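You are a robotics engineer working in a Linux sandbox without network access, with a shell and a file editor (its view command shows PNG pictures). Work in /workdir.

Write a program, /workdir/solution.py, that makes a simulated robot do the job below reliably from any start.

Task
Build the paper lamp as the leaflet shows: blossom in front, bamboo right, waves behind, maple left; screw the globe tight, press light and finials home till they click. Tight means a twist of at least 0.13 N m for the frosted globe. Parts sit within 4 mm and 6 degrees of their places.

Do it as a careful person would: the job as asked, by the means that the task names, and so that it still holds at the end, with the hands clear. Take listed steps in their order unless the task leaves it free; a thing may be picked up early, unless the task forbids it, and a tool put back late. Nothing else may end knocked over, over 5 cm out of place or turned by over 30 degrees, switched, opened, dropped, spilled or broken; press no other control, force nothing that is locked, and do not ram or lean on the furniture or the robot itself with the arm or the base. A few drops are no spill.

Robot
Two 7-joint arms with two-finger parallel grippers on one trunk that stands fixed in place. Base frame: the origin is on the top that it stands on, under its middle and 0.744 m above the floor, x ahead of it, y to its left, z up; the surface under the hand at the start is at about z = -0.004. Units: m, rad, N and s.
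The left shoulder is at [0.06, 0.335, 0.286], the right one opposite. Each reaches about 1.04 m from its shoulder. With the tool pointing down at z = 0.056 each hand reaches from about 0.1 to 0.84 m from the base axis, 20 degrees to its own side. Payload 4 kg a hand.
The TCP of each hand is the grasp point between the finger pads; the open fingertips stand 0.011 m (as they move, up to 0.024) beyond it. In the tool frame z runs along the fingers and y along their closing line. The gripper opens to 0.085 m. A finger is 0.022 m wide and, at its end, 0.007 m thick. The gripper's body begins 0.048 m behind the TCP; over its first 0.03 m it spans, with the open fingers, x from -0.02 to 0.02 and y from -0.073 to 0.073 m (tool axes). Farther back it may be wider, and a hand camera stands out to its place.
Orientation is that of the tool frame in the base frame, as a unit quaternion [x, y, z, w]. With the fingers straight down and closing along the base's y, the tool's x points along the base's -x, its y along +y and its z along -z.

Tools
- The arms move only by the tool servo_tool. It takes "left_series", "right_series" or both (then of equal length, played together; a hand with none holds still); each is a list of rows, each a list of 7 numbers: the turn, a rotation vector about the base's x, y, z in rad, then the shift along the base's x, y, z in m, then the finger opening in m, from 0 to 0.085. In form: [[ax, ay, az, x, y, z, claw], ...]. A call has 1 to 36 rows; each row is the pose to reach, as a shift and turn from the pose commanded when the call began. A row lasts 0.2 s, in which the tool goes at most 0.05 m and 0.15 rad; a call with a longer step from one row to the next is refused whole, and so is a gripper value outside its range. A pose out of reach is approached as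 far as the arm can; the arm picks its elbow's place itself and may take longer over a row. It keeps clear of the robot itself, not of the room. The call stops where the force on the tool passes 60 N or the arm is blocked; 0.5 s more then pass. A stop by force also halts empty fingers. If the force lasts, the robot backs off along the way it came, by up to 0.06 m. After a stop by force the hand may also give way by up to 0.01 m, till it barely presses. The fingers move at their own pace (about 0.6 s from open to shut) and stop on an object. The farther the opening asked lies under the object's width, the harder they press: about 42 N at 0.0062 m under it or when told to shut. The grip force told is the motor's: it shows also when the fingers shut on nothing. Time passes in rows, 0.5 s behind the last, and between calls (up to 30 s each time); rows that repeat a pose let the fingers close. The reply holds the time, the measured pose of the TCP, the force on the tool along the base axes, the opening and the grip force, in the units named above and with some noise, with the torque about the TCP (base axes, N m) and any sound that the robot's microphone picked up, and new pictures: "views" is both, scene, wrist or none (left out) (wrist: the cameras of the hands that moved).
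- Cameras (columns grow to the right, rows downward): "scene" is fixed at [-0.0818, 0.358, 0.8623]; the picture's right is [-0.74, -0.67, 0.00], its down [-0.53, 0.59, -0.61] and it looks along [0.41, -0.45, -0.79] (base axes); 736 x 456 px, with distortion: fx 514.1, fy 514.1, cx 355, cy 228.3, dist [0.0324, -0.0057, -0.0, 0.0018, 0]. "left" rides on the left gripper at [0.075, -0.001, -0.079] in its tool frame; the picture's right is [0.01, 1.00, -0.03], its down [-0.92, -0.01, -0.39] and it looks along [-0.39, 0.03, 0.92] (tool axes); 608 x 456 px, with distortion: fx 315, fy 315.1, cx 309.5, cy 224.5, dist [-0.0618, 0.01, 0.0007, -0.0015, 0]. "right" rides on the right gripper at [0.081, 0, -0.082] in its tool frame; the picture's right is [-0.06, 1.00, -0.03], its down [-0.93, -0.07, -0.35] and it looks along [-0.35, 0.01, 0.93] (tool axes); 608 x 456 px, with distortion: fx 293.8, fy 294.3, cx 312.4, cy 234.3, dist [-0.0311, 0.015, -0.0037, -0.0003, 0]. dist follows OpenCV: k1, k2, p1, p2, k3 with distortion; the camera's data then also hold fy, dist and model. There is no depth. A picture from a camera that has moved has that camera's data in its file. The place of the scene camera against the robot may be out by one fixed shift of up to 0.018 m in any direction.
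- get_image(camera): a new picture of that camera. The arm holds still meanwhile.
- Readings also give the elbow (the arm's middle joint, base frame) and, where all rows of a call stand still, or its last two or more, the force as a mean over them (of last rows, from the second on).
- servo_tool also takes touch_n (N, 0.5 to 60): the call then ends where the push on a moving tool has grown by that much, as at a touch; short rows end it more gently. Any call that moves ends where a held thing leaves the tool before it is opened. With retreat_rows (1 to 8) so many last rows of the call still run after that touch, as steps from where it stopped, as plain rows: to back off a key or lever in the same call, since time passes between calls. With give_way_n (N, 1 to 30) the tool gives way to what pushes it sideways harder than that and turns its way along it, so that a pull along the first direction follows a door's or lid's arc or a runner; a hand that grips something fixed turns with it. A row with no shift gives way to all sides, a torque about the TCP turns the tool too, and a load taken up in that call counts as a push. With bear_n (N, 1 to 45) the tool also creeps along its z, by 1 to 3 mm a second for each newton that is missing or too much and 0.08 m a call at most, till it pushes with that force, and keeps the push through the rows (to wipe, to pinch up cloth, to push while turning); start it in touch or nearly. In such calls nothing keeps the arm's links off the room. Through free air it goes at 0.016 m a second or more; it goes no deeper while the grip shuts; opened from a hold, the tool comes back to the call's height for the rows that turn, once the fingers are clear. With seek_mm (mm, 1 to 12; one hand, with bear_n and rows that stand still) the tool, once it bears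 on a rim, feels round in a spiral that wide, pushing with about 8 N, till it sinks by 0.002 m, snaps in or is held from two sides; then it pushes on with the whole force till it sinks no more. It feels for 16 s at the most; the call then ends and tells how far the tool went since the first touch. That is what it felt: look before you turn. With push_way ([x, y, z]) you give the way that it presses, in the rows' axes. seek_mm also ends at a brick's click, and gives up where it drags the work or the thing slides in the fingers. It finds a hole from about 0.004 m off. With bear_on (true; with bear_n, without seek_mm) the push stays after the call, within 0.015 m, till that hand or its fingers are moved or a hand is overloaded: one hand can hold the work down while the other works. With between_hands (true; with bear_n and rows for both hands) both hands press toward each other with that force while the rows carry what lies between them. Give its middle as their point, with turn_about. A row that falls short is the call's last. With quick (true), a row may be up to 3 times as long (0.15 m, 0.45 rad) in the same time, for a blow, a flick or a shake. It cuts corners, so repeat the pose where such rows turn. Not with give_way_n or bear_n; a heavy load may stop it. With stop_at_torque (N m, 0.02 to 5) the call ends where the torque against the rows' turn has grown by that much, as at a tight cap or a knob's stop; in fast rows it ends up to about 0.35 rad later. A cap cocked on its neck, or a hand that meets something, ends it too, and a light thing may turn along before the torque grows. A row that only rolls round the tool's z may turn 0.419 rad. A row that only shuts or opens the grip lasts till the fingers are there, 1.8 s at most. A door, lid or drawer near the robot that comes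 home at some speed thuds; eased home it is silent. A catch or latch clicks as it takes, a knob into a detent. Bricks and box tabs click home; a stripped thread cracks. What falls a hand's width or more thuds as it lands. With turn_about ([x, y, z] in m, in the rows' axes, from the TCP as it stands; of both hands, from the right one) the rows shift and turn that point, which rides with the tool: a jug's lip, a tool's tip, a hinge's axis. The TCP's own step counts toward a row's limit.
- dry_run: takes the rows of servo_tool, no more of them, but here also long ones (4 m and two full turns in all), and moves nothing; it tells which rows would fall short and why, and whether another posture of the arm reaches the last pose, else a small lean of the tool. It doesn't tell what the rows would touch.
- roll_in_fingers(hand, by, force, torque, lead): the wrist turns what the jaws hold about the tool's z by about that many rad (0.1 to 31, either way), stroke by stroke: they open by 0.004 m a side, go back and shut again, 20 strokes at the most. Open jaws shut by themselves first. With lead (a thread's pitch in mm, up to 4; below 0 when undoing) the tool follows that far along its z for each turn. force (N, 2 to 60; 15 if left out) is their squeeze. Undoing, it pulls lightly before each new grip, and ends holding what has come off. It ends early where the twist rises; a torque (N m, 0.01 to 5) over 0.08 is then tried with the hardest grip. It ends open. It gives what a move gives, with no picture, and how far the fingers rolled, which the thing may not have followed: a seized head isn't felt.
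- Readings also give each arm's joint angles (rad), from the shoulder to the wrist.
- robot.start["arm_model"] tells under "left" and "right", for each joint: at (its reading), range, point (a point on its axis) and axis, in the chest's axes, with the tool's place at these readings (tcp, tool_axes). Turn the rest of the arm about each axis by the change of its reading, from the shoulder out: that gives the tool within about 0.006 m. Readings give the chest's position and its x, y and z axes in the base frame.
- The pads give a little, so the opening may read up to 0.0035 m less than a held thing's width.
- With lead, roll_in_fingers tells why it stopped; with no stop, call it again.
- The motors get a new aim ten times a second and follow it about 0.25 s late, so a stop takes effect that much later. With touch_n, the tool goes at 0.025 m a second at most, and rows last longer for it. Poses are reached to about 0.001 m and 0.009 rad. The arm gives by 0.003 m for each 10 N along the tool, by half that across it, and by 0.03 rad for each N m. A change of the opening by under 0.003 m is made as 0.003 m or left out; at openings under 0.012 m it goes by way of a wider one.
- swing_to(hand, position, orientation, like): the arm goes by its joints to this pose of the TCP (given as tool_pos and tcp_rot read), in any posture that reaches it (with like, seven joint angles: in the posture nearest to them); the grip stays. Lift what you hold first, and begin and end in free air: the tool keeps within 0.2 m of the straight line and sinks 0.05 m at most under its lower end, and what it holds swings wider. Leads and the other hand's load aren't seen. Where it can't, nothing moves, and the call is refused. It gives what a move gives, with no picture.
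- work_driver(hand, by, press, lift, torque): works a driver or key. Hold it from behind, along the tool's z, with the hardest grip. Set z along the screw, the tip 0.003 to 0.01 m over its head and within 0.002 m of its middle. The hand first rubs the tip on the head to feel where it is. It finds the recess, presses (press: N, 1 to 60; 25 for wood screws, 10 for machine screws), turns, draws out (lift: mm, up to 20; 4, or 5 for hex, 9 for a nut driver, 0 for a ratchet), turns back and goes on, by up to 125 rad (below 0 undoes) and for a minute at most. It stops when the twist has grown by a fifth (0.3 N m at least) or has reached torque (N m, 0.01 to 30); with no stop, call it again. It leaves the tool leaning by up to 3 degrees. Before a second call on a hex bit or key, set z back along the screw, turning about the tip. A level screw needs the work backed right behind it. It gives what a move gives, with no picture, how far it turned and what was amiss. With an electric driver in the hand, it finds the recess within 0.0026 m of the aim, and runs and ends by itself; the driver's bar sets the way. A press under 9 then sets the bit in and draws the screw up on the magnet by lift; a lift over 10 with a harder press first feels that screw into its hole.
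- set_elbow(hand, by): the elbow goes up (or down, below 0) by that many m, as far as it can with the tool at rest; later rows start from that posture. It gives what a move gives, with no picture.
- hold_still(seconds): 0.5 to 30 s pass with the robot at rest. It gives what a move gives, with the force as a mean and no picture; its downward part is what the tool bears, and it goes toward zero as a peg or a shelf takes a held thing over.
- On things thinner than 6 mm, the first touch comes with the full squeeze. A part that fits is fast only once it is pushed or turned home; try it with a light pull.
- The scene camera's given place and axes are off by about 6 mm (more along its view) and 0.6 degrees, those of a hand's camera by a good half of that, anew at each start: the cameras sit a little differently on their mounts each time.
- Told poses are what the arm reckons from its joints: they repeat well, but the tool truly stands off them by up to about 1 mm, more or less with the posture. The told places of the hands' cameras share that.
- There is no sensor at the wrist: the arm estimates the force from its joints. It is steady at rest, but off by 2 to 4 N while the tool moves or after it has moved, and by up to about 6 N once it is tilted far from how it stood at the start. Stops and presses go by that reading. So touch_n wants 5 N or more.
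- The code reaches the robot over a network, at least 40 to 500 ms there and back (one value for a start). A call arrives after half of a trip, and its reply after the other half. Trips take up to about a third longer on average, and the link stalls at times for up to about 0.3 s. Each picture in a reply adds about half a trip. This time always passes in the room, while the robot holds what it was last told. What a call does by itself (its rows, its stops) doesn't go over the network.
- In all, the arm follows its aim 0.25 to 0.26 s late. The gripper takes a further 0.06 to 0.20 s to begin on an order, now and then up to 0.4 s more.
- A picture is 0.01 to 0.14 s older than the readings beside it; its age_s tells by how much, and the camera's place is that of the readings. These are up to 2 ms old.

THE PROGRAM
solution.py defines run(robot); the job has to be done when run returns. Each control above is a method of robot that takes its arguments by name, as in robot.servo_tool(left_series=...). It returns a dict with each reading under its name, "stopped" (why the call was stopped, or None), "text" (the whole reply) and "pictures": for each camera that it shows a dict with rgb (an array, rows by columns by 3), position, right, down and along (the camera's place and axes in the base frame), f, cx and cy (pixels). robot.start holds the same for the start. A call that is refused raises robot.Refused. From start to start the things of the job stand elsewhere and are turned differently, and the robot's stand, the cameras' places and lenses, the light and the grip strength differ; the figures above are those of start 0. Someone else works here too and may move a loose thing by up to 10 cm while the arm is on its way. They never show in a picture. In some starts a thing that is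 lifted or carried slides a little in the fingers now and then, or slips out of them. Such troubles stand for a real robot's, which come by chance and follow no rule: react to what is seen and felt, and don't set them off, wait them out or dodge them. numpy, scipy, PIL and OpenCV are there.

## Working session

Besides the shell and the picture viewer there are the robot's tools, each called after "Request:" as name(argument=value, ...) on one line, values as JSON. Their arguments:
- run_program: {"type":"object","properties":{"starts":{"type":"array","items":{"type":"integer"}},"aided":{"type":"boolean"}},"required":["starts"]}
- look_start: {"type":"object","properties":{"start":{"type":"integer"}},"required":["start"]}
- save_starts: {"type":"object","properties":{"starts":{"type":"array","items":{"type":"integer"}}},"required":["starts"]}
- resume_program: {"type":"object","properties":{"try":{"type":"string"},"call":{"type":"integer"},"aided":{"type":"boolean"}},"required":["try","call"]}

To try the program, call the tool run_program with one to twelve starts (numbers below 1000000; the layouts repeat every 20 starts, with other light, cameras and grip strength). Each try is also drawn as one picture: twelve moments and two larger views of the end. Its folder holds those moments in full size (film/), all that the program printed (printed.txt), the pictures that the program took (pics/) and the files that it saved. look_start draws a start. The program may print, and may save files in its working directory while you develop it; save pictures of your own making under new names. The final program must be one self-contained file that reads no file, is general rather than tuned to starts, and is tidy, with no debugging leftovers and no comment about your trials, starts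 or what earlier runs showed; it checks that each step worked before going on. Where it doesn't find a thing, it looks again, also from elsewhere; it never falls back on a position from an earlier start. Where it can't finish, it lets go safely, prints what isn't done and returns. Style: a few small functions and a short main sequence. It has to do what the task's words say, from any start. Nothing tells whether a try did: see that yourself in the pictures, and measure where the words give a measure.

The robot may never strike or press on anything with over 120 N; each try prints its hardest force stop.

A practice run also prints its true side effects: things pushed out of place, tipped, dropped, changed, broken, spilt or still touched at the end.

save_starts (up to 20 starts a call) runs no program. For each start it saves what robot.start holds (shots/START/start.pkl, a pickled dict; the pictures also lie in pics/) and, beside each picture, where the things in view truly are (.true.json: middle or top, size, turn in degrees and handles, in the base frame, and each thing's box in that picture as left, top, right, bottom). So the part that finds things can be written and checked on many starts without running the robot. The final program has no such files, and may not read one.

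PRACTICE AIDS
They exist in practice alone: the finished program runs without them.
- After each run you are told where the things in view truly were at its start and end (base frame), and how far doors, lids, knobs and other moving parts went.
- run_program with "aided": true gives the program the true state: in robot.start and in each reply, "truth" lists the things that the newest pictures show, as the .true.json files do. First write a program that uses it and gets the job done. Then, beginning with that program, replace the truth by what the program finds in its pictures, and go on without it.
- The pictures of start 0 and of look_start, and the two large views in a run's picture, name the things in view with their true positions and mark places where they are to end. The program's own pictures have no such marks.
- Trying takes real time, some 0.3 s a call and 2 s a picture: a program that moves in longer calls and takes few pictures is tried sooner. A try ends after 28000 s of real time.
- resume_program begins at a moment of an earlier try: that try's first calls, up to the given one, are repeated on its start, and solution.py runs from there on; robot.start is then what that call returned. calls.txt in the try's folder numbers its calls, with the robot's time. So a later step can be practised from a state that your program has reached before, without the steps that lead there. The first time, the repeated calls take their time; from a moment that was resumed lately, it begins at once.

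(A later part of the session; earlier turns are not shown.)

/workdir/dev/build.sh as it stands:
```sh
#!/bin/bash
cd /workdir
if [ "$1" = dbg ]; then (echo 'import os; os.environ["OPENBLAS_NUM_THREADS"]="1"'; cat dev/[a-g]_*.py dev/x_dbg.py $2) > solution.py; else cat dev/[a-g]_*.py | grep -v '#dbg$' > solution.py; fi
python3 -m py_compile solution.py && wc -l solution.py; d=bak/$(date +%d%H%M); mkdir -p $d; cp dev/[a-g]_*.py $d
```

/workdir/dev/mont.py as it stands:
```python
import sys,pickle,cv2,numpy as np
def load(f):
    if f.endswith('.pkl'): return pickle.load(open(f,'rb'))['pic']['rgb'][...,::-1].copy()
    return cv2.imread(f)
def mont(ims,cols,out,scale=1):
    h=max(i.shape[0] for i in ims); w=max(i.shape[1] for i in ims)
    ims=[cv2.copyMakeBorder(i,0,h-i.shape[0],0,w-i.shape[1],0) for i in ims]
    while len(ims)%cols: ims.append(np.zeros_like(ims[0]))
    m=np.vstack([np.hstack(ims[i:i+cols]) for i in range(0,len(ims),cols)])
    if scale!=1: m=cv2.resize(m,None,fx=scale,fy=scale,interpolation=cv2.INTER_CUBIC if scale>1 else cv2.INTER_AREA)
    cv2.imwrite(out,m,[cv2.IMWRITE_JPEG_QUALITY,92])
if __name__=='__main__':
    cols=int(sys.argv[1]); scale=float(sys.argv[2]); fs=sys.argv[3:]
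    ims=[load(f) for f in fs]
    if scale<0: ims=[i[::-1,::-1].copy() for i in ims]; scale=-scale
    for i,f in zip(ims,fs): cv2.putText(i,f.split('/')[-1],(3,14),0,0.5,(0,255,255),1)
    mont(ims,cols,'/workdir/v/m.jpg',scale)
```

Request:
run_program(starts=[700,701,702,703,704,705,706,707,708,709], aided=false)

```text
start 700: the program ran to its end; ended at 988 s after 436 calls; force stops 0; side effects: andon left was pushed out of place; picture: runs/030_start700/film.png
truly, at the start (base frame, m): lamp base middle [0.282, -0.053, 0.011], turned -92.0 degrees; grooved post middle [0.407, 0.184, 0.087], turned 103.0 degrees; grooved post middle [0.419, 0.131, 0.087], turned 103.0 degrees; grooved post middle [0.335, 0.167, 0.087], turned 103.0 degrees; grooved post middle [0.321, 0.102, 0.087], turned 121.0 degrees; lacquered slat middle [0.317, -0.378, 0.018], turned 101.0 degrees; blossom panel middle [0.438, -0.355, 0.052], turned -79.0 degrees; lacquered slat middle [0.294, -0.257, 0.018], turned 101.0 degrees; bamboo panel middle [0.414, -0.234, 0.052], turned 101.0 degrees; lacquered slat middle [0.358, -0.386, 0.018], turned 97.0 degrees; wave panel middle [0.521, -0.339, 0.052], turned -79.0 degrees; lacquered slat middle [0.347, -0.247, 0.018], turned -79.0 degrees; maple panel middle [0.497, -0.218, 0.052], turned 101.0 degrees; top frame middle [0.345, 0.271, 0.025], turned 103.0 degrees; battery light middle [0.261, 0.22, 0.03], turned 90.0 degrees; frosted globe middle [0.249, 0.271, 0.028], turned 166.0 degrees
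truly, at the end (base frame, m): lamp base middle [0.287, -0.065, 0.011], turned -99.0 degrees; grooved post middle [0.23, -0.105, 0.091], turned -9.0 degrees; grooved post middle [0.472, 0.263, 0.013], turned -4.0 degrees; grooved post middle [0.328, -0.122, 0.091], turned -99.0 degrees; grooved post middle [0.344, -0.024, 0.091], turned 81.0 degrees; lacquered slat middle [0.317, -0.378, 0.018], turned 101.0 degrees; blossom panel middle [0.438, -0.355, 0.052], turned -79.0 degrees; lacquered slat middle [0.293, -0.257, 0.018], turned 101.0 degrees; bamboo panel middle [0.414, -0.234, 0.052], turned 101.0 degrees; lacquered slat middle [0.358, -0.386, 0.018], turned 97.0 degrees; wave panel middle [0.521, -0.339, 0.052], turned -79.0 degrees; lacquered slat middle [0.449, -0.023, -0.002], turned 93.0 degrees; maple panel middle [0.496, -0.218, 0.052], turned 101.0 degrees; top frame middle [0.382, 0.188, 0.034], turned 93.0 degrees; battery light middle [0.287, -0.065, 0.034], turned -23.0 degrees; frosted globe middle [0.287, -0.064, 0.078], turned 73.0 degrees
Stopped: the post was not found. Not done: post (3), slat (blossom), slat (bamboo), slat (waves), slat (maple), panel (blossom), panel (bamboo), panel (waves), panel (maple), frame (0), finial (0), finial (1), finial (2), finial (3)

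start 701: the program ran to its end; ended at 1499 s after 717 calls; force stops 0; side effects: none; picture: runs/030_start701/film.png
truly, at the start (base frame, m): lamp base middle [0.283, 0.028, 0.007], turned -93.0 degrees; grooved post middle [0.425, 0.226, 0.08], turned 97.0 degrees; grooved post middle [0.431, 0.174, 0.08], turned 97.0 degrees; grooved post middle [0.354, 0.217, 0.08], turned 97.0 degrees; grooved post middle [0.361, 0.165, 0.08], turned 97.0 degrees; lacquered slat middle [0.343, -0.287, 0.014], turned 112.0 degrees; blossom panel middle [0.453, -0.243, 0.047], turned -68.0 degrees; lacquered slat middle [0.299, -0.178, 0.014], turned 112.0 degrees; bamboo panel middle [0.41, -0.134, 0.047], turned -68.0 degrees; lacquered slat middle [0.406, -0.263, 0.014], turned 108.0 degrees; wave panel middle [0.528, -0.213, 0.047], turned -68.0 degrees; lacquered slat middle [0.348, -0.158, 0.014], turned 112.0 degrees; maple panel middle [0.484, -0.104, 0.047], turned -68.0 degrees; top frame middle [0.376, 0.315, 0.021], turned 96.0 degrees; battery light middle [0.269, 0.342, 0.026], turned -47.0 degrees; frosted globe middle [0.273, 0.2, 0.015], turned -69.0 degrees
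truly, at the end (base frame, m): lamp base middle [0.283, 0.029, 0.007], turned -93.0 degrees; grooved post middle [0.233, -0.015, 0.084], turned 177.0 degrees; grooved post middle [0.238, 0.079, 0.084], turned -94.0 degrees; grooved post middle [0.327, -0.021, 0.084], turned 177.0 degrees; grooved post middle [0.333, 0.073, 0.084], turned -3.0 degrees; blossom panel middle [0.236, 0.032, 0.1], turned -94.0 degrees; lacquered slat middle [0.235, 0.032, 0.037], turned 86.0 degrees; bamboo panel middle [0.281, -0.019, 0.1], turned 176.0 degrees; lacquered slat middle [0.285, 0.076, 0.037], turned 177.0 degrees; wave panel middle [0.33, 0.026, 0.1], turned 87.0 degrees; lacquered slat middle [0.33, 0.026, 0.037], turned -93.0 degrees; maple panel middle [0.286, 0.076, 0.1], turned 176.0 degrees; top frame middle [0.283, 0.029, 0.17], turned 87.0 degrees; frosted globe middle [0.283, 0.028, 0.071], turned 154.0 degrees; brass finial middle [0.233, -0.015, 0.167], turned -34.0 degrees; brass finial middle [0.327, -0.021, 0.167], turned -97.0 degrees

start 702: the program ran to its end; ended at 1754 s after 746 calls; force stops 0; side effects: none; picture: runs/030_start702/film.png
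truly, at the start (base frame, m): lamp base middle [0.259, -0.101, 0.009], turned -83.0 degrees; grooved post middle [0.408, 0.069, 0.083], turned 88.0 degrees; grooved post middle [0.407, 0.017, 0.083], turned 88.0 degrees; grooved post middle [0.337, 0.071, 0.083], turned 88.0 degrees; grooved post middle [0.335, 0.019, 0.083], turned 88.0 degrees; lacquered slat middle [0.277, -0.381, 0.016], turned 96.0 degrees; blossom panel middle [0.379, -0.376, 0.049], turned -82.0 degrees; lacquered slat middle [0.228, -0.268, 0.016], turned 97.0 degrees; bamboo panel middle [0.363, -0.259, 0.049], turned -82.0 degrees; lacquered slat middle [0.313, -0.385, 0.016], turned 98.0 degrees; wave panel middle [0.46, -0.365, 0.049], turned -82.0 degrees; lacquered slat middle [0.269, -0.273, 0.016], turned 116.0 degrees; maple panel middle [0.442, -0.249, 0.049], turned 98.0 degrees; top frame middle [0.374, 0.165, 0.023], turned -90.0 degrees; battery light middle [0.263, 0.062, 0.018], turned 98.0 degrees; frosted globe middle [0.258, 0.171, 0.017], turned -131.0 degrees
truly, at the end (base frame, m): lamp base middle [0.258, -0.101, 0.009], turned -83.0 degrees; grooved post middle [0.217, -0.154, 0.087], turned 7.0 degrees; grooved post middle [0.205, -0.059, 0.087], turned -83.0 degrees; grooved post middle [0.311, -0.142, 0.087], turned 7.0 degrees; grooved post middle [0.299, -0.047, 0.087], turned 7.0 degrees; lacquered slat middle [0.306, -0.095, 0.039], turned -83.0 degrees; blossom panel middle [0.211, -0.107, 0.102], turned -83.0 degrees; lacquered slat middle [0.211, -0.107, 0.039], turned 97.0 degrees; bamboo panel middle [0.264, -0.148, 0.102], turned -173.0 degrees; lacquered slat middle [0.253, -0.053, 0.039], turned -173.0 degrees; wave panel middle [0.305, -0.095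, 0.102], turned -83.0 degrees; lacquered slat middle [0.265, -0.148, 0.039], turned 7.0 degrees; maple panel middle [0.252, -0.053, 0.102], turned 7.0 degrees; top frame middle [0.258, -0.101, 0.173], turned -83.0 degrees; battery light middle [0.258, -0.101, 0.032], turned 5.0 degrees; frosted globe middle [0.258, -0.101, 0.073], turned 107.0 degrees

start 703: the program ran to its end; ended at 1634 s after 653 calls; force stops 0; side effects: none; picture: runs/030_start703/film.png
truly, at the start (base frame, m): lamp base middle [0.331, -0.07, 0.016], turned -89.0 degrees; grooved post middle [0.512, 0.11, 0.097], turned 87.0 degrees; grooved post middle [0.509, 0.052, 0.097], turned 87.0 degrees; grooved post middle [0.432, 0.114, 0.097], turned 87.0 degrees; grooved post middle [0.43, 0.056, 0.097], turned 87.0 degrees; lacquered slat middle [0.243, -0.379, 0.023], turned 89.0 degrees; blossom panel middle [0.392, -0.379, 0.059], turned -93.0 degrees; lacquered slat middle [0.267, -0.242, 0.023], turned 87.0 degrees; bamboo panel middle [0.399, -0.248, 0.059], turned -93.0 degrees; lacquered slat middle [0.307, -0.389, 0.023], turned 87.0 degrees; wave panel middle [0.482, -0.384, 0.059], turned -93.0 degrees; lacquered slat middle [0.312, -0.246, 0.023], turned 89.0 degrees; maple panel middle [0.488, -0.253, 0.059], turned -93.0 degrees; top frame middle [0.478, 0.223, 0.03], turned 87.0 degrees; battery light middle [0.369, 0.245, 0.025], turned -60.0 degrees; frosted globe middle [0.353, 0.14, 0.024], turned 77.0 degrees
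truly, at the end (base frame, m): lamp base middle [0.331, -0.07, 0.016], turned -89.0 degrees; grooved post middle [0.279, -0.124, 0.101], turned -179.0 degrees; grooved post middle [0.277, -0.018, 0.101], turned -179.0 degrees; grooved post middle [0.385, -0.122, 0.101], turned 1.0 degrees; grooved post middle [0.383, -0.016, 0.101], turned 1.0 degrees; lacquered slat middle [0.331, -0.017, 0.048], turned -179.0 degrees; blossom panel middle [0.278, -0.071, 0.119], turned -89.0 degrees; lacquered slat middle [0.384, -0.069, 0.048], turned 91.0 degrees; bamboo panel middle [0.332, -0.123, 0.119], turned -179.0 degrees; lacquered slat middle [0.332, -0.123, 0.048], turned 1.0 degrees; wave panel middle [0.384, -0.069, 0.119], turned -89.0 degrees; lacquered slat middle [0.278, -0.071, 0.048], turned 91.0 degrees; maple panel middle [0.33, -0.017, 0.119], turned -179.0 degrees; top frame middle [0.331, -0.07, 0.198], turned 91.0 degrees; battery light middle [0.331, -0.07, 0.04], turned 64.0 degrees; frosted globe middle [0.331, -0.07, 0.087], turned 179.0 degrees

start 704: the program ran to its end; ended at 1519 s after 645 calls; force stops 0; side effects: none; picture: runs/030_start704/film.png
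truly, at the start (base frame, m): lamp base middle [0.227, -0.058, 0.012], turned 4.0 degrees; grooved post middle [0.411, 0.139, 0.092], turned 95.0 degrees; grooved post middle [0.415, 0.082, 0.092], turned 95.0 degrees; grooved post middle [0.333, 0.132, 0.092], turned 95.0 degrees; grooved post middle [0.338, 0.075, 0.092], turned 95.0 degrees; lacquered slat middle [0.208, -0.35, 0.019], turned 94.0 degrees; blossom panel middle [0.337, -0.34, 0.055], turned -86.0 degrees; lacquered slat middle [0.198, -0.222, 0.019], turned 94.0 degrees; bamboo panel middle [0.329, -0.212, 0.055], turned 94.0 degrees; lacquered slat middle [0.243, -0.338, 0.019], turned 93.0 degrees; wave panel middle [0.425, -0.333, 0.055], turned -86.0 degrees; lacquered slat middle [0.255, -0.217, 0.019], turned 94.0 degrees; maple panel middle [0.416, -0.205, 0.055], turned -86.0 degrees; top frame middle [0.361, 0.239, 0.026], turned 95.0 degrees; battery light middle [0.261, 0.246, 0.032], turned -72.0 degrees; frosted globe middle [0.257, 0.098, 0.02], turned -134.0 degrees
truly, at the end (base frame, m): lamp base middle [0.226, -0.058, 0.012], turned 4.0 degrees; grooved post middle [0.178, -0.113, 0.096], turned -177.0 degrees; grooved post middle [0.171, -0.009, 0.096], turned -176.0 degrees; grooved post middle [0.275, -0.003, 0.096], turned -87.0 degrees; lacquered slat middle [0.223, -0.006, 0.044], turned 4.0 degrees; blossom panel middle [0.175, -0.061, 0.113], turned -87.0 degrees; lacquered slat middle [0.278, -0.054, 0.044], turned 94.0 degrees; bamboo panel middle [0.23, -0.109, 0.113], turned 3.0 degrees; lacquered slat middle [0.175, -0.061, 0.044], turned -86.0 degrees; wave panel middle [0.278, -0.054, 0.113], turned -87.0 degrees; lacquered slat middle [0.229, -0.109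, 0.044], turned 4.0 degrees; maple panel middle [0.224, -0.006, 0.113], turned -176.0 degrees; top frame middle [0.227, -0.057, 0.19], turned -86.0 degrees; battery light middle [0.226, -0.058, 0.036], turned -16.0 degrees; frosted globe middle [0.226, -0.058, 0.081], turned -63.0 degrees; brass finial middle [0.178, -0.113, 0.186], turned 42.0 degrees

start 705: the program ran to its end; ended at 1356 s after 643 calls; force stops 1, the hardest at 60 N; side effects: none; picture: runs/030_start705/film.png
truly, at the start (base frame, m): lamp base middle [0.344, -0.097, 0.01], turned -88.0 degrees; grooved post middle [0.44, 0.127, 0.087], turned 100.0 degrees; grooved post middle [0.421, 0.071, 0.087], turned 85.0 degrees; grooved post middle [0.367, 0.114, 0.087], turned 100.0 degrees; grooved post middle [0.376, 0.06, 0.087], turned -169.0 degrees; lacquered slat middle [0.335, -0.405, 0.017], turned 105.0 degrees; blossom panel middle [0.455, -0.372, 0.052], turned -75.0 degrees; lacquered slat middle [0.302, -0.286, 0.017], turned 105.0 degrees; bamboo panel middle [0.535, -0.35, 0.052], turned 105.0 degrees; lacquered slat middle [0.369, -0.397, 0.017], turned 98.0 degrees; wave panel middle [0.421, -0.253, 0.052], turned 105.0 degrees; lacquered slat middle [0.333, -0.271, 0.017], turned 100.0 degrees; maple panel middle [0.503, -0.231, 0.052], turned 105.0 degrees; top frame middle [0.385, 0.218, 0.024], turned -170.0 degrees; battery light middle [0.279, 0.218, 0.03], turned -43.0 degrees; frosted globe middle [0.319, 0.077, 0.018], turned 44.0 degrees
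truly, at the end (base frame, m): lamp base middle [0.344, -0.097, 0.01], turned -88.0 degrees; grooved post middle [0.296, -0.148, 0.091], turned 2.0 degrees; grooved post middle [0.293, -0.048, 0.091], turned -89.0 degrees; grooved post middle [0.395, -0.145, 0.091], turned 2.0 degrees; grooved post middle [0.392, -0.046, 0.091], turned 2.0 degrees; lacquered slat middle [0.294, -0.098, 0.041], turned 92.0 degrees; blossom panel middle [0.294, -0.098, 0.108], turned -88.0 degrees; lacquered slat middle [0.343, -0.047, 0.041], turned 2.0 degrees; bamboo panel middle [0.345, -0.146, 0.108], turned 2.0 degrees; lacquered slat middle [0.394, -0.095, 0.041], turned 91.0 degrees; wave panel middle [0.394, -0.095, 0.108], turned 92.0 degrees; lacquered slat middle [0.346, -0.146, 0.041], turned 2.0 degrees; maple panel middle [0.343, -0.047, 0.108], turned 2.0 degrees; top frame middle [0.344, -0.097, 0.182], turned -89.0 degrees; frosted globe middle [0.344, -0.096, 0.078], turned -111.0 degrees; brass finial middle [0.293, -0.048, 0.178], turned 129.0 degrees

start 706: the program ran to its end; ended at 1209 s after 522 calls; force stops 0; side effects: none; picture: runs/030_start706/film.png
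truly, at the start (base frame, m): lamp base middle [0.286, 0.011, 0.01], turned -94.0 degrees; grooved post middle [0.493, 0.187, 0.087], turned 87.0 degrees; grooved post middle [0.49, 0.133, 0.087], turned 87.0 degrees; grooved post middle [0.418, 0.19, 0.087], turned 87.0 degrees; grooved post middle [0.416, 0.136, 0.087], turned 87.0 degrees; blossom panel middle [0.387, -0.277, 0.051], turned -86.0 degrees; lacquered slat middle [0.255, -0.163, 0.017], turned 94.0 degrees; bamboo panel middle [0.379, -0.154, 0.051], turned -86.0 degrees; lacquered slat middle [0.318, -0.282, 0.017], turned -86.0 degrees; wave panel middle [0.47, -0.272, 0.051], turned 94.0 degrees; lacquered slat middle [0.309, -0.159, 0.017], turned 94.0 degrees; maple panel middle [0.463, -0.149, 0.051], turned -86.0 degrees; top frame middle [0.458, 0.28, 0.024], turned -92.0 degrees; battery light middle [0.338, 0.325, 0.019], turned 58.0 degrees; frosted globe middle [0.33, 0.242, 0.018], turned -21.0 degrees; brass finial middle [0.328, 0.17, 0.012], turned -70.0 degrees
truly, at the end (base frame, m): lamp base middle [0.286, 0.011, 0.01], turned -94.0 degrees; grooved post middle [0.233, -0.035, 0.091], turned 176.0 degrees; grooved post middle [0.24, 0.064, 0.091], turned -4.0 degrees; grooved post middle [0.331, -0.042, 0.091], turned 175.0 degrees; grooved post middle [0.339, 0.057, 0.091], turned -95.0 degrees; lacquered slat middle [0.282, -0.038, 0.041], turned 176.0 degrees; blossom panel middle [0.237, 0.016, 0.107], turned -95.0 degrees; lacquered slat middle [0.237, 0.015, 0.041], turned -95.0 degrees; bamboo panel middle [0.282, -0.038, 0.107], turned 176.0 degrees; lacquered slat middle [0.335, 0.007, 0.041], turned -94.0 degrees; wave panel middle [0.497, -0.235, 0.016], turned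 140.0 degrees; lacquered slat middle [0.289, 0.06, 0.041], turned -4.0 degrees; maple panel middle [0.463, -0.149, 0.051], turned -86.0 degrees; top frame middle [0.458, 0.28, 0.024], turned -92.0 degrees; battery light middle [0.286, 0.011, 0.034], turned 19.0 degrees; frosted globe middle [0.286, 0.011, 0.077], turned 178.0 degrees
Stopped: no hand can get at the panel. Not done: panel (waves), panel (maple), frame (0), finial (0), finial (1), finial (2), finial (3)

start 707: the program ran to its end; ended at 1522 s after 710 calls; force stops 0; side effects: none; picture: runs/030_start707/film.png
truly, at the start (base frame, m): lamp base middle [0.237, -0.143, 0.009], turned -76.0 degrees; grooved post middle [0.374, 0.107, 0.081], turned 108.0 degrees; grooved post middle [0.392, 0.058, 0.081], turned 110.0 degrees; grooved post middle [0.308, 0.083, 0.081], turned 110.0 degrees; grooved post middle [0.326, 0.035, 0.081], turned 110.0 degrees; lacquered slat middle [0.341, -0.39, 0.016], turned 115.0 degrees; blossom panel middle [0.441, -0.359, 0.048], turned -66.0 degrees; lacquered slat middle [0.298, -0.276, 0.016], turned 127.0 degrees; bamboo panel middle [0.393, -0.254, 0.048], turned -66.0 degrees; lacquered slat middle [0.381, -0.386, 0.016], turned -66.0 degrees; wave panel middle [0.513, -0.326, 0.048], turned -66.0 degrees; lacquered slat middle [0.336, -0.262, 0.016], turned 116.0 degrees; maple panel middle [0.466, -0.221, 0.048], turned -66.0 degrees; top frame middle [0.308, 0.182, 0.022], turned 110.0 degrees; battery light middle [0.197, 0.176, 0.018], turned 14.0 degrees; frosted globe middle [0.233, 0.131, 0.025], turned 162.0 degrees
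truly, at the end (base frame, m): lamp base middle [0.237, -0.142, 0.009], turned -76.0 degrees; grooved post middle [0.271, -0.086, 0.085], turned -167.0 degrees; grooved post middle [0.181, -0.108, 0.085], turned -77.0 degrees; grooved post middle [0.293, -0.177, 0.085], turned -166.0 degrees; grooved post middle [0.202, -0.199, 0.085], turned -76.0 degrees; lacquered slat middle [0.191, -0.153, 0.038], turned 104.0 degrees; blossom panel middle [0.191, -0.154, 0.1], turned -76.0 degrees; bamboo panel middle [0.248, -0.188, 0.1], turned -166.0 degrees; lacquered slat middle [0.226, -0.097, 0.038], turned 13.0 degrees; wave panel middle [0.282, -0.132, 0.1], turned -76.0 degrees; lacquered slat middle [0.248, -0.188, 0.038], turned -166.0 degrees; maple panel middle [0.226, -0.097, 0.1], turned -166.0 degrees; top frame middle [0.237, -0.142, 0.17], turned 103.0 degrees; frosted globe middle [0.237, -0.143, 0.072], turned 16.0 degrees; brass finial middle [0.181, -0.108, 0.166], turned -104.0 degrees; brass finial middle [0.293, -0.177, 0.166], turned 95.0 degrees

start 708: the program ran to its end; ended at 1498 s after 659 calls; force stops 0; side effects: none; picture: runs/030_start708/film.png
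truly, at the start (base frame, m): lamp base middle [0.326, -0.196, 0.006], turned -163.0 degrees; grooved post middle [0.491, -0.008, 0.078], turned 95.0 degrees; grooved post middle [0.496, -0.059, 0.078], turned 95.0 degrees; grooved post middle [0.421, -0.015, 0.078], turned 95.0 degrees; grooved post middle [0.426, -0.066, 0.078], turned 95.0 degrees; lacquered slat middle [0.238, -0.536, 0.013], turned 94.0 degrees; blossom panel middle [0.355, -0.527, 0.045], turned -86.0 degrees; lacquered slat middle [0.229, -0.42, 0.013], turned -86.0 degrees; bamboo panel middle [0.346, -0.411, 0.045], turned -86.0 degrees; lacquered slat middle [0.272, -0.524, 0.013], turned 90.0 degrees; wave panel middle [0.434, -0.521, 0.045], turned -86.0 degrees; lacquered slat middle [0.281, -0.416, 0.013], turned -86.0 degrees; maple panel middle [0.424, -0.406, 0.045], turned 94.0 degrees; top frame middle [0.446, 0.082, 0.019], turned 95.0 degrees; battery light middle [0.33, 0.113, 0.025], turned 157.0 degrees; frosted globe middle [0.379, -0.058, 0.014], turned 113.0 degrees
truly, at the end (base frame, m): lamp base middle [0.326, -0.195, 0.006], turned -163.0 degrees; grooved post middle [0.267, -0.163, 0.082], turned 107.0 degrees; grooved post middle [0.295, -0.253, 0.082], turned -73.0 degrees; grooved post middle [0.357, -0.136, 0.082], turned 17.0 degrees; grooved post middle [0.384, -0.225, 0.082], turned -73.0 degrees; lacquered slat middle [0.281, -0.208, 0.035], turned 107.0 degrees; blossom panel middle [0.281, -0.208, 0.098], turned -73.0 degrees; lacquered slat middle [0.371, -0.18, 0.035], turned -73.0 degrees; bamboo panel middle [0.339, -0.239, 0.098], turned 17.0 degrees; lacquered slat middle [0.339, -0.24, 0.035], turned -163.0 degrees; wave panel middle [0.371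, -0.18, 0.098], turned -73.0 degrees; lacquered slat middle [0.312, -0.15, 0.035], turned -163.0 degrees; maple panel middle [0.311, -0.15, 0.098], turned 17.0 degrees; top frame middle [0.446, 0.082, 0.019], turned 95.0 degrees; brass finial middle [0.274, 0.061, 0.008], turned 167.0 degrees; brass finial middle [0.356, -0.001, 0.008], turned 74.0 degrees
Stopped: the frame was not found. Not done: frame (0), finial (0), finial (1), finial (2), finial (3)

start 709: the program ran to its end; ended at 1390 s after 692 calls; force stops 0; side effects: none; picture: runs/030_start709/film.png
truly, at the start (base frame, m): lamp base middle [0.256, -0.104, 0.005], turned -89.0 degrees; grooved post middle [0.447, 0.053, 0.077], turned 78.0 degrees; grooved post middle [0.437, 0.003, 0.077], turned 78.0 degrees; grooved post middle [0.378, 0.068, 0.077], turned 78.0 degrees; grooved post middle [0.368, 0.017, 0.077], turned 78.0 degrees; lacquered slat middle [0.177, -0.39, 0.011], turned 83.0 degrees; blossom panel middle [0.28, -0.406, 0.044], turned -98.0 degrees; lacquered slat middle [0.18, -0.274, 0.011], turned 82.0 degrees; bamboo panel middle [0.297, -0.29, 0.044], turned -98.0 degrees; lacquered slat middle [0.226, -0.402, 0.011], turned 83.0 degrees; wave panel middle [0.358, -0.417, 0.044], turned 82.0 degrees; lacquered slat middle [0.232, -0.281, 0.011], turned 82.0 degrees; maple panel middle [0.375, -0.301, 0.044], turned 82.0 degrees; top frame middle [0.423, 0.148, 0.018], turned 74.0 degrees; battery light middle [0.334, 0.171, 0.023], turned -126.0 degrees; frosted globe middle [0.289, 0.151, 0.012], turned 113.0 degrees
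truly, at the end (base frame, m): lamp base middle [0.256, -0.105, 0.005], turned -89.0 degrees; grooved post middle [0.209, -0.153, 0.081], turned -179.0 degrees; grooved post middle [0.208, -0.059, 0.081], turned -179.0 degrees; grooved post middle [0.304, -0.152, 0.081], turned 1.0 degrees; grooved post middle [0.302, -0.058, 0.081], turned 91.0 degrees; blossom panel middle [0.209, -0.106, 0.096], turned -89.0 degrees; lacquered slat middle [0.209, -0.106, 0.034], turned -89.0 degrees; bamboo panel middle [0.256, -0.152, 0.096], turned -180.0 degrees; lacquered slat middle [0.255, -0.058, 0.034], turned 1.0 degrees; wave panel middle [0.303, -0.105, 0.096], turned 91.0 degrees; lacquered slat middle [0.257, -0.152, 0.034], turned 1.0 degrees; maple panel middle [0.255, -0.058, 0.096], turned 1.0 degrees; top frame middle [0.255, -0.105, 0.166], turned 91.0 degrees; battery light middle [0.256, -0.105, 0.027], turned 177.0 degrees; frosted globe middle [0.256, -0.105, 0.068], turned 179.0 degrees; brass finial middle [0.208, -0.059, 0.163], turned -147.0 degrees
```

View /workdir/runs/030_start700/film.png

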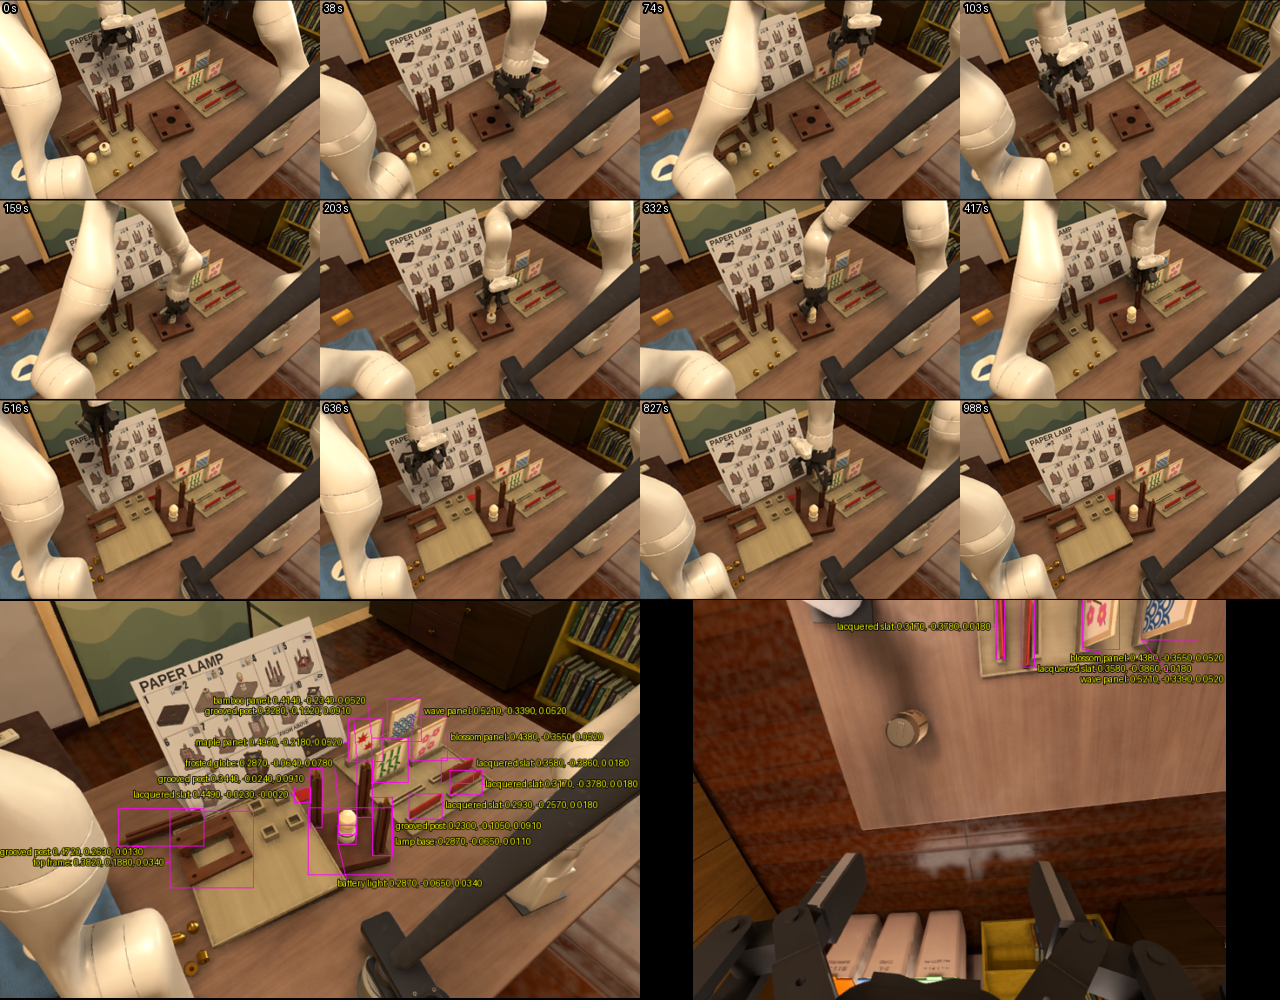

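```bash
cd /workdir; ls runs/030_start700 runs/030_start700/pics | head -30; head -c 1500 runs/030_start700/calls.txt; for s in 700 701 702 703 704 705 706 707 708 709; do echo == $s; grep -n -i -E "left the tool|thud|force passed|blocked|60 N" runs/030_start$s/calls.txt | cut -c1-260 | head; done
```

```text
runs/030_start700:
calls.txt
film
film.png
pics
printed.txt
solution.py

runs/030_start700/pics:
000_left.json
000_left.png
000_right.json
000_right.png
000_scene.json
000_scene.png
009_right.json
009_right.png
011_right.json
011_right.png
014_right.json
014_right.png
016_right.json
016_right.png
019_right.json
019_right.png
024_right.json
024_right.png
027_right.json
027_right.png
029_right.json
1 1.4 s servo_tool
2 2.8 s servo_tool
3 6.4 s servo_tool
4 7.6 s servo_tool
5 23.1 s swing_to
6 24.7 s servo_tool
7 24.8 s get_image
8 27.7 s servo_tool
9 27.8 s get_image
10 31.1 s servo_tool
11 31.1 s get_image
12 34.6 s servo_tool
13 34.7 s get_image
14 38.0 s servo_tool
15 38.1 s get_image
16 40.2 s servo_tool
17 45.6 s swing_to
18 47.0 s servo_tool
19 47.1 s get_image
20 51.2 s servo_tool
21 51.3 s get_image
22 55.4 s servo_tool
23 55.5 s get_image
24 62.3 s servo_tool
25 64.9 s servo_tool
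26 68.5 s servo_tool
27 68.8 s get_image
28 71.0 s servo_tool
29 73.9 s swing_to
30 75.3 s servo_tool
31 75.4 s get_image
32 78.7 s servo_tool
33 78.8 s get_image
34 82.2 s servo_tool
35 82.3 s get_image
36 83.6 s servo_tool
37 89.2 s swing_to
38 90.6 s servo_tool
39 90.7 s get_image
40 94.3 s servo_tool
41 94.5 s get_image
42 98.5 s servo_tool
43 98.6 s get_image
44 102.7 s servo_tool
45 102.8 s get_image
46 131.8 s servo_tool
47 131.9 s get_image
48 133.6 s servo_tool
49 133.7 s get_image
50 136.0 s servo_tool
51 136.1 s get_image
52 137.9 s servo_tool
53 140.6 s servo_tool
54 142.3 s servo_tool
55 143.9 s servo_tool
56 145.7 s servo_tool
57 149.1 s servo_tool
58 149.2 s get_image
59 151.3 s servo_tool
60 151.4 s get_image
61 152.7 s servo_tool
62 155.1 s servo_tool
63 156.9 s servo_tool
64 158.7 s servo_tool
65 160.3 s servo_tool
66 161.8 s servo_tool
67 163.7 s servo_tool
68 163.8 s get_image
69 165.2 s servo_tool
70 165.3 s get_image
71 167.0 s servo_tool
72 171.7 s servo_tool
73 == 700
== 701
== 702
== 703
== 704
== 705
== 706
== 707
== 708
== 709
```

```bash
cd /workdir && cat dev/x_dbg.py && cat dev/h.py && cat dev/lg dev/ov dev/res.sh && grep -n '#dbg' dev/[a-g]_*.py | cut -c1-200 && dev/build.sh dbg
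```

```text
import pickle, time
cv2.setNumThreads(1)
np.set_printoptions(precision=3, suppress=True, linewidth=200)
DBG = dict(time=0, truth=[], n=0, bench=None)
def _f(a):
    if isinstance(a, (float, np.floating)): return f"{a:.3f}"
    if isinstance(a, np.ndarray): return "[" + " ".join(f"{x:.3f}" if np.abs(a).max() < 0.7 else f"{x:.1f}" for x in a.ravel()) + "]"
    return str(a)
def log(*a):
    with open("log.txt", "a") as f: print(f"{DBG['time']:.0f} #{DBG['n']}", *map(_f, a), file=f)
def dbg_read(arm):
    r = arm.reply; DBG["time"] = r["time"]
    extra = [l for l in r["text"].split("\n") if not l.startswith(("left", "right", "chest", "time"))]
    if extra and r["time"] > 0: log("   >", arm.side[0], arm.tool.p, "F", arm.force, "|".join(extra)[:260])
def dbg_err(part):
    T = [t for t in DBG["truth"] if part.kind.name in t["name"]]
    if not T: return "-"
    t = min(T, key=lambda t: length(part.middle - t["centre"]))
    return "err" + _f((part.middle - t["centre"]) * 1000) + (f" tilt{t['tilt']}" if t["tilt"] else "")
def _look(self):
    r = self.robot.get_image(camera=self.side); pic = r["pictures"][self.side]
    DBG["truth"] = r.get("truth") or []; DBG["n"] += 1; B = DBG["bench"]
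    P = lambda p: (p.kind.name, p.pose.p, p.pose.R)
    jpg = cv2.imencode(".jpg", pic["rgb"][..., ::-1], [cv2.IMWRITE_JPEG_QUALITY, 97, cv2.IMWRITE_JPEG_SAMPLING_FACTOR, cv2.IMWRITE_JPEG_SAMPLING_FACTOR_444])[1]
    pickle.dump(dict(pic=dict(pic, rgb=None), jpg=jpg, p=self.tool.p, R=self.tool.R, w=self.width, q=self.q, truth=DBG["truth"], side=self.side,
                     mount=(self.mount.p, self.mount.R), wood=self.wood, scale=B.scale, load=self.load and P(self.load),
                     parts=[P(p) for p in B.others() if p], nbuilt=len(B.built)), open(f"v{DBG['n']}.pkl", "wb"))
    return View(self, pic)
Arm.look = _look
_init = Bench.__init__
def _binit(self, robot): _init(self, robot); DBG["bench"] = self
Bench.__init__ = _binit
def dbg_others(bench, views):
    out = []
    for p in bench.loose:
        o = bench.others(p)
        if views[0].shows(p.pose(p.shape.points[::7]), o).mean() > 0.8: out.append(f"{p.kind.name[:3]}{settle(p, views, o).score / p.score:.1f}")
    log("  others", *out)
def dbg_built(bench, arm, part):
    v = arm.look(); s = fit(part, [v], (0.002, 0.002, 0.002, 0.01, 0.01, 0.01), bench.others(part))
    log("BUILT", part.kind.name, s.score, (s.middle - part.middle) * 1000, dbg_err(part), "cpu", time.process_time())
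def dbg_load(arm, views):
    b = arm.load; vs = [v.from_tool() for v in views]
    n = fit(b, vs, (0.0003, 0.0003, 0.0003, 0.001, 0.001, 0.001), reaches=(3, 2))
    s = fit(b, vs, (0.002, 0.0005, 0.002, 0.005, 0.05, 0.005), reaches=(10, 6, 3, 2))
    log("  load", b.kind.name, n.score, s.score, (s.pose.p - b.pose.p) * 1000, rotvec(s.pose.R @ b.pose.R.T)[1], dbg_err(Part(b.kind, held(arm))), "w", float(arm.width))
def dbg_twist(arm):
    arm.fingers(0); arm.rows([[0, 0, -0.03 * i, 0, 0, 0] for i in range(1, 5)]); a = arm.reply[arm.side + "_moment"][2]
    arm.fingers(arm.width + 0.012); return a - arm.reply[arm.side + "_moment"][2]
def dbg_end(bench):
    for arm in bench.arms:
        if arm not in bench.parked:
            arm.look(); log("END", [(t["name"][-5:], t["centre"], t["tilt"]) for t in DBG["truth"] if t["tilt"] > 4])
def dbg_built(bench, views, part):
    o = bench.others(part)
    s = [fit(Part(part.kind, part.pose + UP * z), views, (0.0005, 0.0005, 0.0005, 0.002, 0.002, 0.002), o, (3, 2)) for z in (0, 0.004, 0.008, 0.02)]
    log("BUILT", part.kind.name, np.array([x.score for x in s]), (s[0].middle - part.middle) * 1000, dbg_err(part), "cpu", time.process_time())
class Quit(Mishap): pass
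def dbg_slip(bench, m):
    if "slipped" in str(m): dbg_end(bench)
class Counting:
    def __init__(s, r): s.r = r
    def __getattr__(s, k):
        if k not in ("start", "Refused"): DBG["calls"] = DBG.get("calls", 0) + 1
        return getattr(s.r, k)
def dbg_state(bench, steps):
    P = lambda p: (p.kind.name, p.pose.p, p.pose.R, p.score, getattr(p, "ink", None))
    log("STATE", len(steps), "call", DBG["calls"])
    pickle.dump(dict(steps=len(steps), scale=bench.scale, base=P(bench.base), loose=[P(p) for p in bench.loose], built={k: P(p) for k, p in bench.built.items()}, holders=[P(p) for p in bench.holders], calls=DBG["calls"], n=DBG["n"],
                     arms=[(a.mount.p, a.mount.R, a.wood, a.opening, a in bench.parked) for a in bench.arms]), open(f"state{len(steps)}.pkl", "wb"))
RESUME = None
def dbg_resume(bench, steps):
    if not RESUME: return
    import base64, io
    d = pickle.loads(base64.b64decode(RESUME[0])); m = np.load(io.BytesIO(base64.b64decode(RESUME[1]))); open("maps.npz", "wb").write(base64.b64decode(RESUME[1]))
    bench.scale = d["scale"]; bench.kinds = K = kit_kinds(bench.scale); bench.grain = m["grain"].astype(np.float32); bench.area = m["area"]; DBG["calls"] = d["calls"]; DBG["n"] = d["n"]
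    def mk(p):
        q = Part(K[p[0]], Pose(p[1], p[2]), p[3]); q.ink = p[4]; return q
    bench.base = mk(d["base"]); bench.holders = [mk(p) for p in d.get("holders", [])]; bench.loose = [mk(p) for p in d["loose"]]; bench.built = {k: mk(p) for k, p in d["built"].items()}
    for a, (p, R, wood, opening, parked) in zip(bench.arms, d["arms"]):
        a.mount, a.wood, a.opening = Pose(p, R), wood, opening
        if parked: bench.parked.append(a)
    del steps[:len(steps) - d["steps"]]; bench.survey = lambda: None
_run = run
def run(robot): _run(Counting(robot))
# offline harness
import sys,pickle,glob,os,time
sys.path.insert(0,'/workdir/dev')
for _f in sorted(glob.glob('/workdir/dev/[a-g]_*.py')): exec(compile(open(_f).read(),_f,'exec'))
from mont import mont
np.set_printoptions(precision=2, suppress=True, linewidth=200)
class FakeArm: mount=None; load=None
def load_view(arm,f):
    d=pickle.load(open(f,'rb')); pic=d['pic']; arm.tool=Pose(d['p'],d['R']); arm.width=d['w']
    cam=Pose(pic['position'],Rotation.from_matrix(np.array([pic['right'],pic['down'],pic['along']]).T).as_matrix())
    if arm.mount is None: arm.mount=arm.tool.inv@cam
    v=View(arm,pic); v.truth=d['truth']; v.name=f; v.told=arm.tool.inv@cam; return v
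def tr(v,n): return [t for t in v.truth if n in t['name']]
def calibrated(d,side,redo=False):
    arm=FakeArm(); c=f'{d}/{side}_cal.cache'
    if os.path.exists(c) and not redo:
        m,b,s,q=pickle.load(open(c,'rb')); arm.mount=Pose(*m); return arm,Pose(*b),s,q
    vs=[load_view(arm,f) for f in sorted(glob.glob(f'{d}/{side}cal*.pkl')+glob.glob(f'{d}/{side}over.pkl'))]
    t=tr(vs[-1],'lamp base')[0]; mount_from_pads(arm,vs)
    b,s,q=calibrate(arm,vs,Pose([*t['centre'][:2],-0.004],turn(UP*wrap(np.radians(t['yaw']+2),np.pi/2))),t['size'][0]/.138*1.02)
    pickle.dump(((arm.mount.p,arm.mount.R),(b.p,b.R),s,q),open(c,'wb')); return arm,b,s,q
def overlay(v,items,centre=None,size=0.08,out=400):
    if centre is None: z=1; o=np.zeros(2); im=v.lens['rgb'][...,::-1]
    else:
        h=size/2*v.lens['f']/v.camera.inv(centre)[2]; o=v.project(centre)-h; z=out/2/h
        im=cv2.warpAffine(v.lens['rgb'][...,::-1].copy(),np.c_[np.eye(2)*z,-o*z],(out,out),flags=cv2.INTER_CUBIC)
    im=(255*(im/255.)**.7).astype(np.uint8).copy()
    for sh,pose,*col in items:
        P,_=sh.outline(pose.inv(v.camera.p)); outer=np.ones(len(P),bool)
        if len(P) and hasattr(v,'parts') and not col: P=P[v.shows(pose(P),[q for q in v.parts if q.pose is not pose])]
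        for u,k in zip((v.project(pose(P))-o)*z,outer): cv2.circle(im,(int(u[0]*8),int(u[1]*8)),8 if centre is not None else 4,col[0] if col else (0,255,0) if k else (255,255,0),-1,cv2.LINE_AA,3)
    return im
SETS=sorted(glob.glob('/workdir/runs/003*')+glob.glob('/workdir/runs/007*'))
def backproject(v,uv,z):
    P=vec(0.3,0,z); L=v.lens; d=v.camera.R@vec((uv[0]-L['cx'])/L['f'],(uv[1]-L['cy'])/L['f'],1); P=v.camera.p+d*(z-v.camera.p[2])/d[2]
    for _ in range(5):
        u=v.project(P); J=np.c_[v.project(P+X*1e-4)-u,v.project(P+Y*1e-4)-u]/1e-4; P[:2]+=np.linalg.solve(J,np.array(uv)-u)
    return P
def all_views(d,side):
    arm,b,s,q=calibrated(d,side)
    return arm,b,s,{os.path.basename(f)[1:-4]:load_view(arm,f) for f in sorted(glob.glob(f'{d}/{side}*.pkl'))}
def true_parts(views):
    out=[]
    for v in views:
        for t in v.truth:
            k=[k for k in('base','light','globe','finial','post','slat','panel','frame') if k in t['name']]
            if k and not any(o[0]==k[0] and length(vec(*o[2]['centre'])-t['centre'])<0.005 for o in out):
                out.append((k[0],Pose([*t['centre'][:2],t['foot_top_z'][0]],turn(UP*np.radians(t['yaw']))),t))
    return out
def set_wood(arm,views,b,s):
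    P=b(np.array(circle(33,30,n=24))*s/1000); arm.wood=np.median(hue(np.concatenate([v.colours(P)[v.shows(P)] for v in views])),0)
_K={}
def lv(run,n):
    d=pickle.load(open(f'/workdir/runs/{run}/v{n}.pkl','rb')); arm=FakeArm(); arm.tool=Pose(d['p'],d['R']); arm.width=d['w']; arm.mount=Pose(*d['mount']); arm.wood=d['wood']; arm.side=d['side']
    K=None
    if d['scale']: K=_K.get(d['scale']) or _K.setdefault(d['scale'],kit_kinds(d['scale']))
    mk=lambda p: Part(K[p[0]],Pose(p[1],p[2]))
    arm.load=d['load'] and mk(d['load'])
    v=View(arm,dict(d['pic'],rgb=cv2.imdecode(d['jpg'],1)[...,::-1].copy())); v.truth=d['truth']; v.parts=[mk(p) for p in d['parts']]; v.nbuilt=d['nbuilt']; v.K=K; v.d=d
    return v
def dbg_read(a): pass
def log(*a): pass
class Rb: start=pickle.load(open('/workdir/shots/0/start.pkl','rb'))
def bench_at(run,n):
    B=Bench(Rb); v=lv(run,n); B.base=v.parts[0]; B.scale=v.d['scale']; B.kinds=v.K
    B.built={(p.kind.name,i):p for i,p in enumerate(v.parts[1:1+v.nbuilt])}; B.loose=v.parts[1+v.nbuilt:]; B.area[:]=1
    f=f'/workdir/runs/{run}/maps.npz'
    if os.path.exists(f): m=np.load(f); B.grain=m['grain'].astype(np.float32); B.area=m['area']
    return B,v
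def dbg_err(p): return ''
def survey_views(run,side='left'):
    out=[]
    for n in range(1,19):
        if not os.path.exists(f'/workdir/runs/{run}/v{n}.pkl'): break
        v=lv(run,n)
        if any(p.kind.name=='post' for p in v.parts): break
        out.append(v)
    n=len(out)+1; first=lv(run,n); own=next((w for w in (lv(run,k) for k in range(n,n+150) if os.path.exists(f'/workdir/runs/{run}/v{k}.pkl')) if w.arm.side==side),None)
    if own is None: return None,None
    vs=[v for v in out if v.arm.side==side]
    for v in vs: v.arm.mount,v.arm.wood=own.arm.mount,own.arm.wood
    return vs,first
RUNS=[os.path.basename(d) for d in sorted(glob.glob('/workdir/runs/01[78]*')+glob.glob('/workdir/runs/02[1-9]*')) if os.path.exists(d+'/v17.pkl') and os.path.exists(d+'/v1.pkl')]
#!/bin/bash
# lg run/start [regex]  : compact log
f=/workdir/runs/${1/\//_start}/log.txt
grep -E "${2:-.}" $f | sed -e 's/stopped in row [0-9]* ([a-z]* hand): the force on the tool changed.*/TOUCH/; s/stopped in row [0-9]* ([a-z]* hand): /STOP /; s/the [a-z]* tool went since the first touch/went/; s/; the commanded pose.*//; s/\([[ -]\)0\./\1./g' | cut -c1-190
#!/bin/bash
# ov run : mishaps per start
for d in /workdir/runs/$1_start*; do echo -n "${d##*start}: "; grep -E "MISHAP|RETRY|REFUSED|rival" $d/log.txt | awk '$3=="rival"{print $2,$3,$4,$5;next}{$1="";print}' | sed 's/MISHAP /!/; s/RETRY /~/; s/the //g; s/ did not get where it should/ NOGO/' | uniq | tr '\n' ';' | cut -c1-${2:-420}; echo; done | grep .
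#!/bin/bash
# res.sh run/start stepsleft [extra.py] : debug build that resumes from that state; prints the call number
d=/workdir/runs/${1/\//_start}
python3 - <<P > /tmp/res.py
import base64,pickle,sys
print("RESUME =",[base64.b64encode(open("$d/"+f,"rb").read()) for f in ("state$2.pkl","maps.npz")])
print("call",pickle.load(open("$d/state$2.pkl","rb"))["calls"],file=sys.stderr)
P
[ -n "$3" ] && cat $3 >> /tmp/res.py
/workdir/dev/build.sh dbg /tmp/res.py
dev/d_arm.py:52:        self.force = np.array(reply[f"{self.side}_ft_force"])  #dbg
dev/d_arm.py:54:        dbg_read(self)  #dbg
dev/d_arm.py:145:        log("  press", force, self.tool.p * 1000, self.force, self.clicked)  #dbg
dev/d_arm.py:178:            log("swing", self.q, q)  #dbg
dev/d_arm.py:181:            log("REFUSED")  #dbg
dev/e_bench.py:76:            log("base", arm.side, match, pose.p, scale, quality)  #dbg
dev/e_bench.py:112:        np.savez_compressed("maps.npz", grain=self.grain.astype(np.float16), area=self.area)  #dbg
dev/e_bench.py:115:        log("notice", part.kind.name, part.middle, part.upright, part.score, dbg_err(part))  #dbg
dev/e_bench.py:163:        log("refit", part.kind.name, same.score, (same.middle - part.middle) * 1000, near.score, (near.middle - part.middle) * 1000, near.upright, dbg_err(same))  #dbg
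dev/e_bench.py:178:            log("  rival", seen.score, rival.score, (rival.pose.p - seen.pose.p) * 1000, rotvec(rival.pose.R @ seen.pose.R.T))  #dbg
dev/e_bench.py:181:        log("  base", seen.score, (seen.pose.p - self.base.pose.p) * 1000, dbg_err(seen), np.degrees(rotvec(seen.pose.R)[2]))  #dbg
dev/f_steps.py:20:    log("  load", arm.load.kind.name, shift * 1000, dbg_err(Part(arm.load.kind, held(arm))))  #dbg
dev/f_steps.py:64:    log("  grip", float(arm.width), (arm.tool.p - tool.p) * 1000, arm.force)  #dbg
dev/f_steps.py:66:        arm.look()  #dbg
dev/f_steps.py:95:    log("PLAN", part.kind.name, part.middle, way.cost, way.arm.side, way.grip.tool.R[:, 2], way.grip.cost, "->", way.end.p)  #dbg
dev/f_steps.py:174:    log("  pin", corner, seen.score, (seen.pose.p - part.pose.p) * 1000)  #dbg
dev/f_steps.py:192:        log("  sink", i, (aim.p - goal.p)[:2] * 1000, (held(arm).p - goal.p - UP * depth) * 1000)  #dbg
dev/f_steps.py:201:    log("  lower", (held(arm).p - goal.p) * 1000)  #dbg
dev/f_steps.py:234:    log("  twist", force, moment - arm.moment[2])  #dbg
dev/f_steps.py:277:    log("  board", stopped, (held(arm).p - level.p) * 1000)  #dbg
dev/f_steps.py:282:    log("  board", depth, (held(arm).p - level.p) * 1000)  #dbg
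dev/f_steps.py:333:    dbg_built(bench, views, part)  #dbg
dev/f_steps.py:353:            log("RETRY", trouble)  #dbg
dev/f_steps.py:377:            log("STEP", step[:2])  #dbg
dev/f_steps.py:387:            log("MISHAP", mishap)  #dbg
dev/f_steps.py:388:            dbg_slip(bench, mishap)  #dbg
dev/f_steps.py:397:        dbg_resume(bench, steps)  #dbg
dev/f_steps.py:400:            dbg_state(bench, steps)  #dbg
1640 solution.py
```

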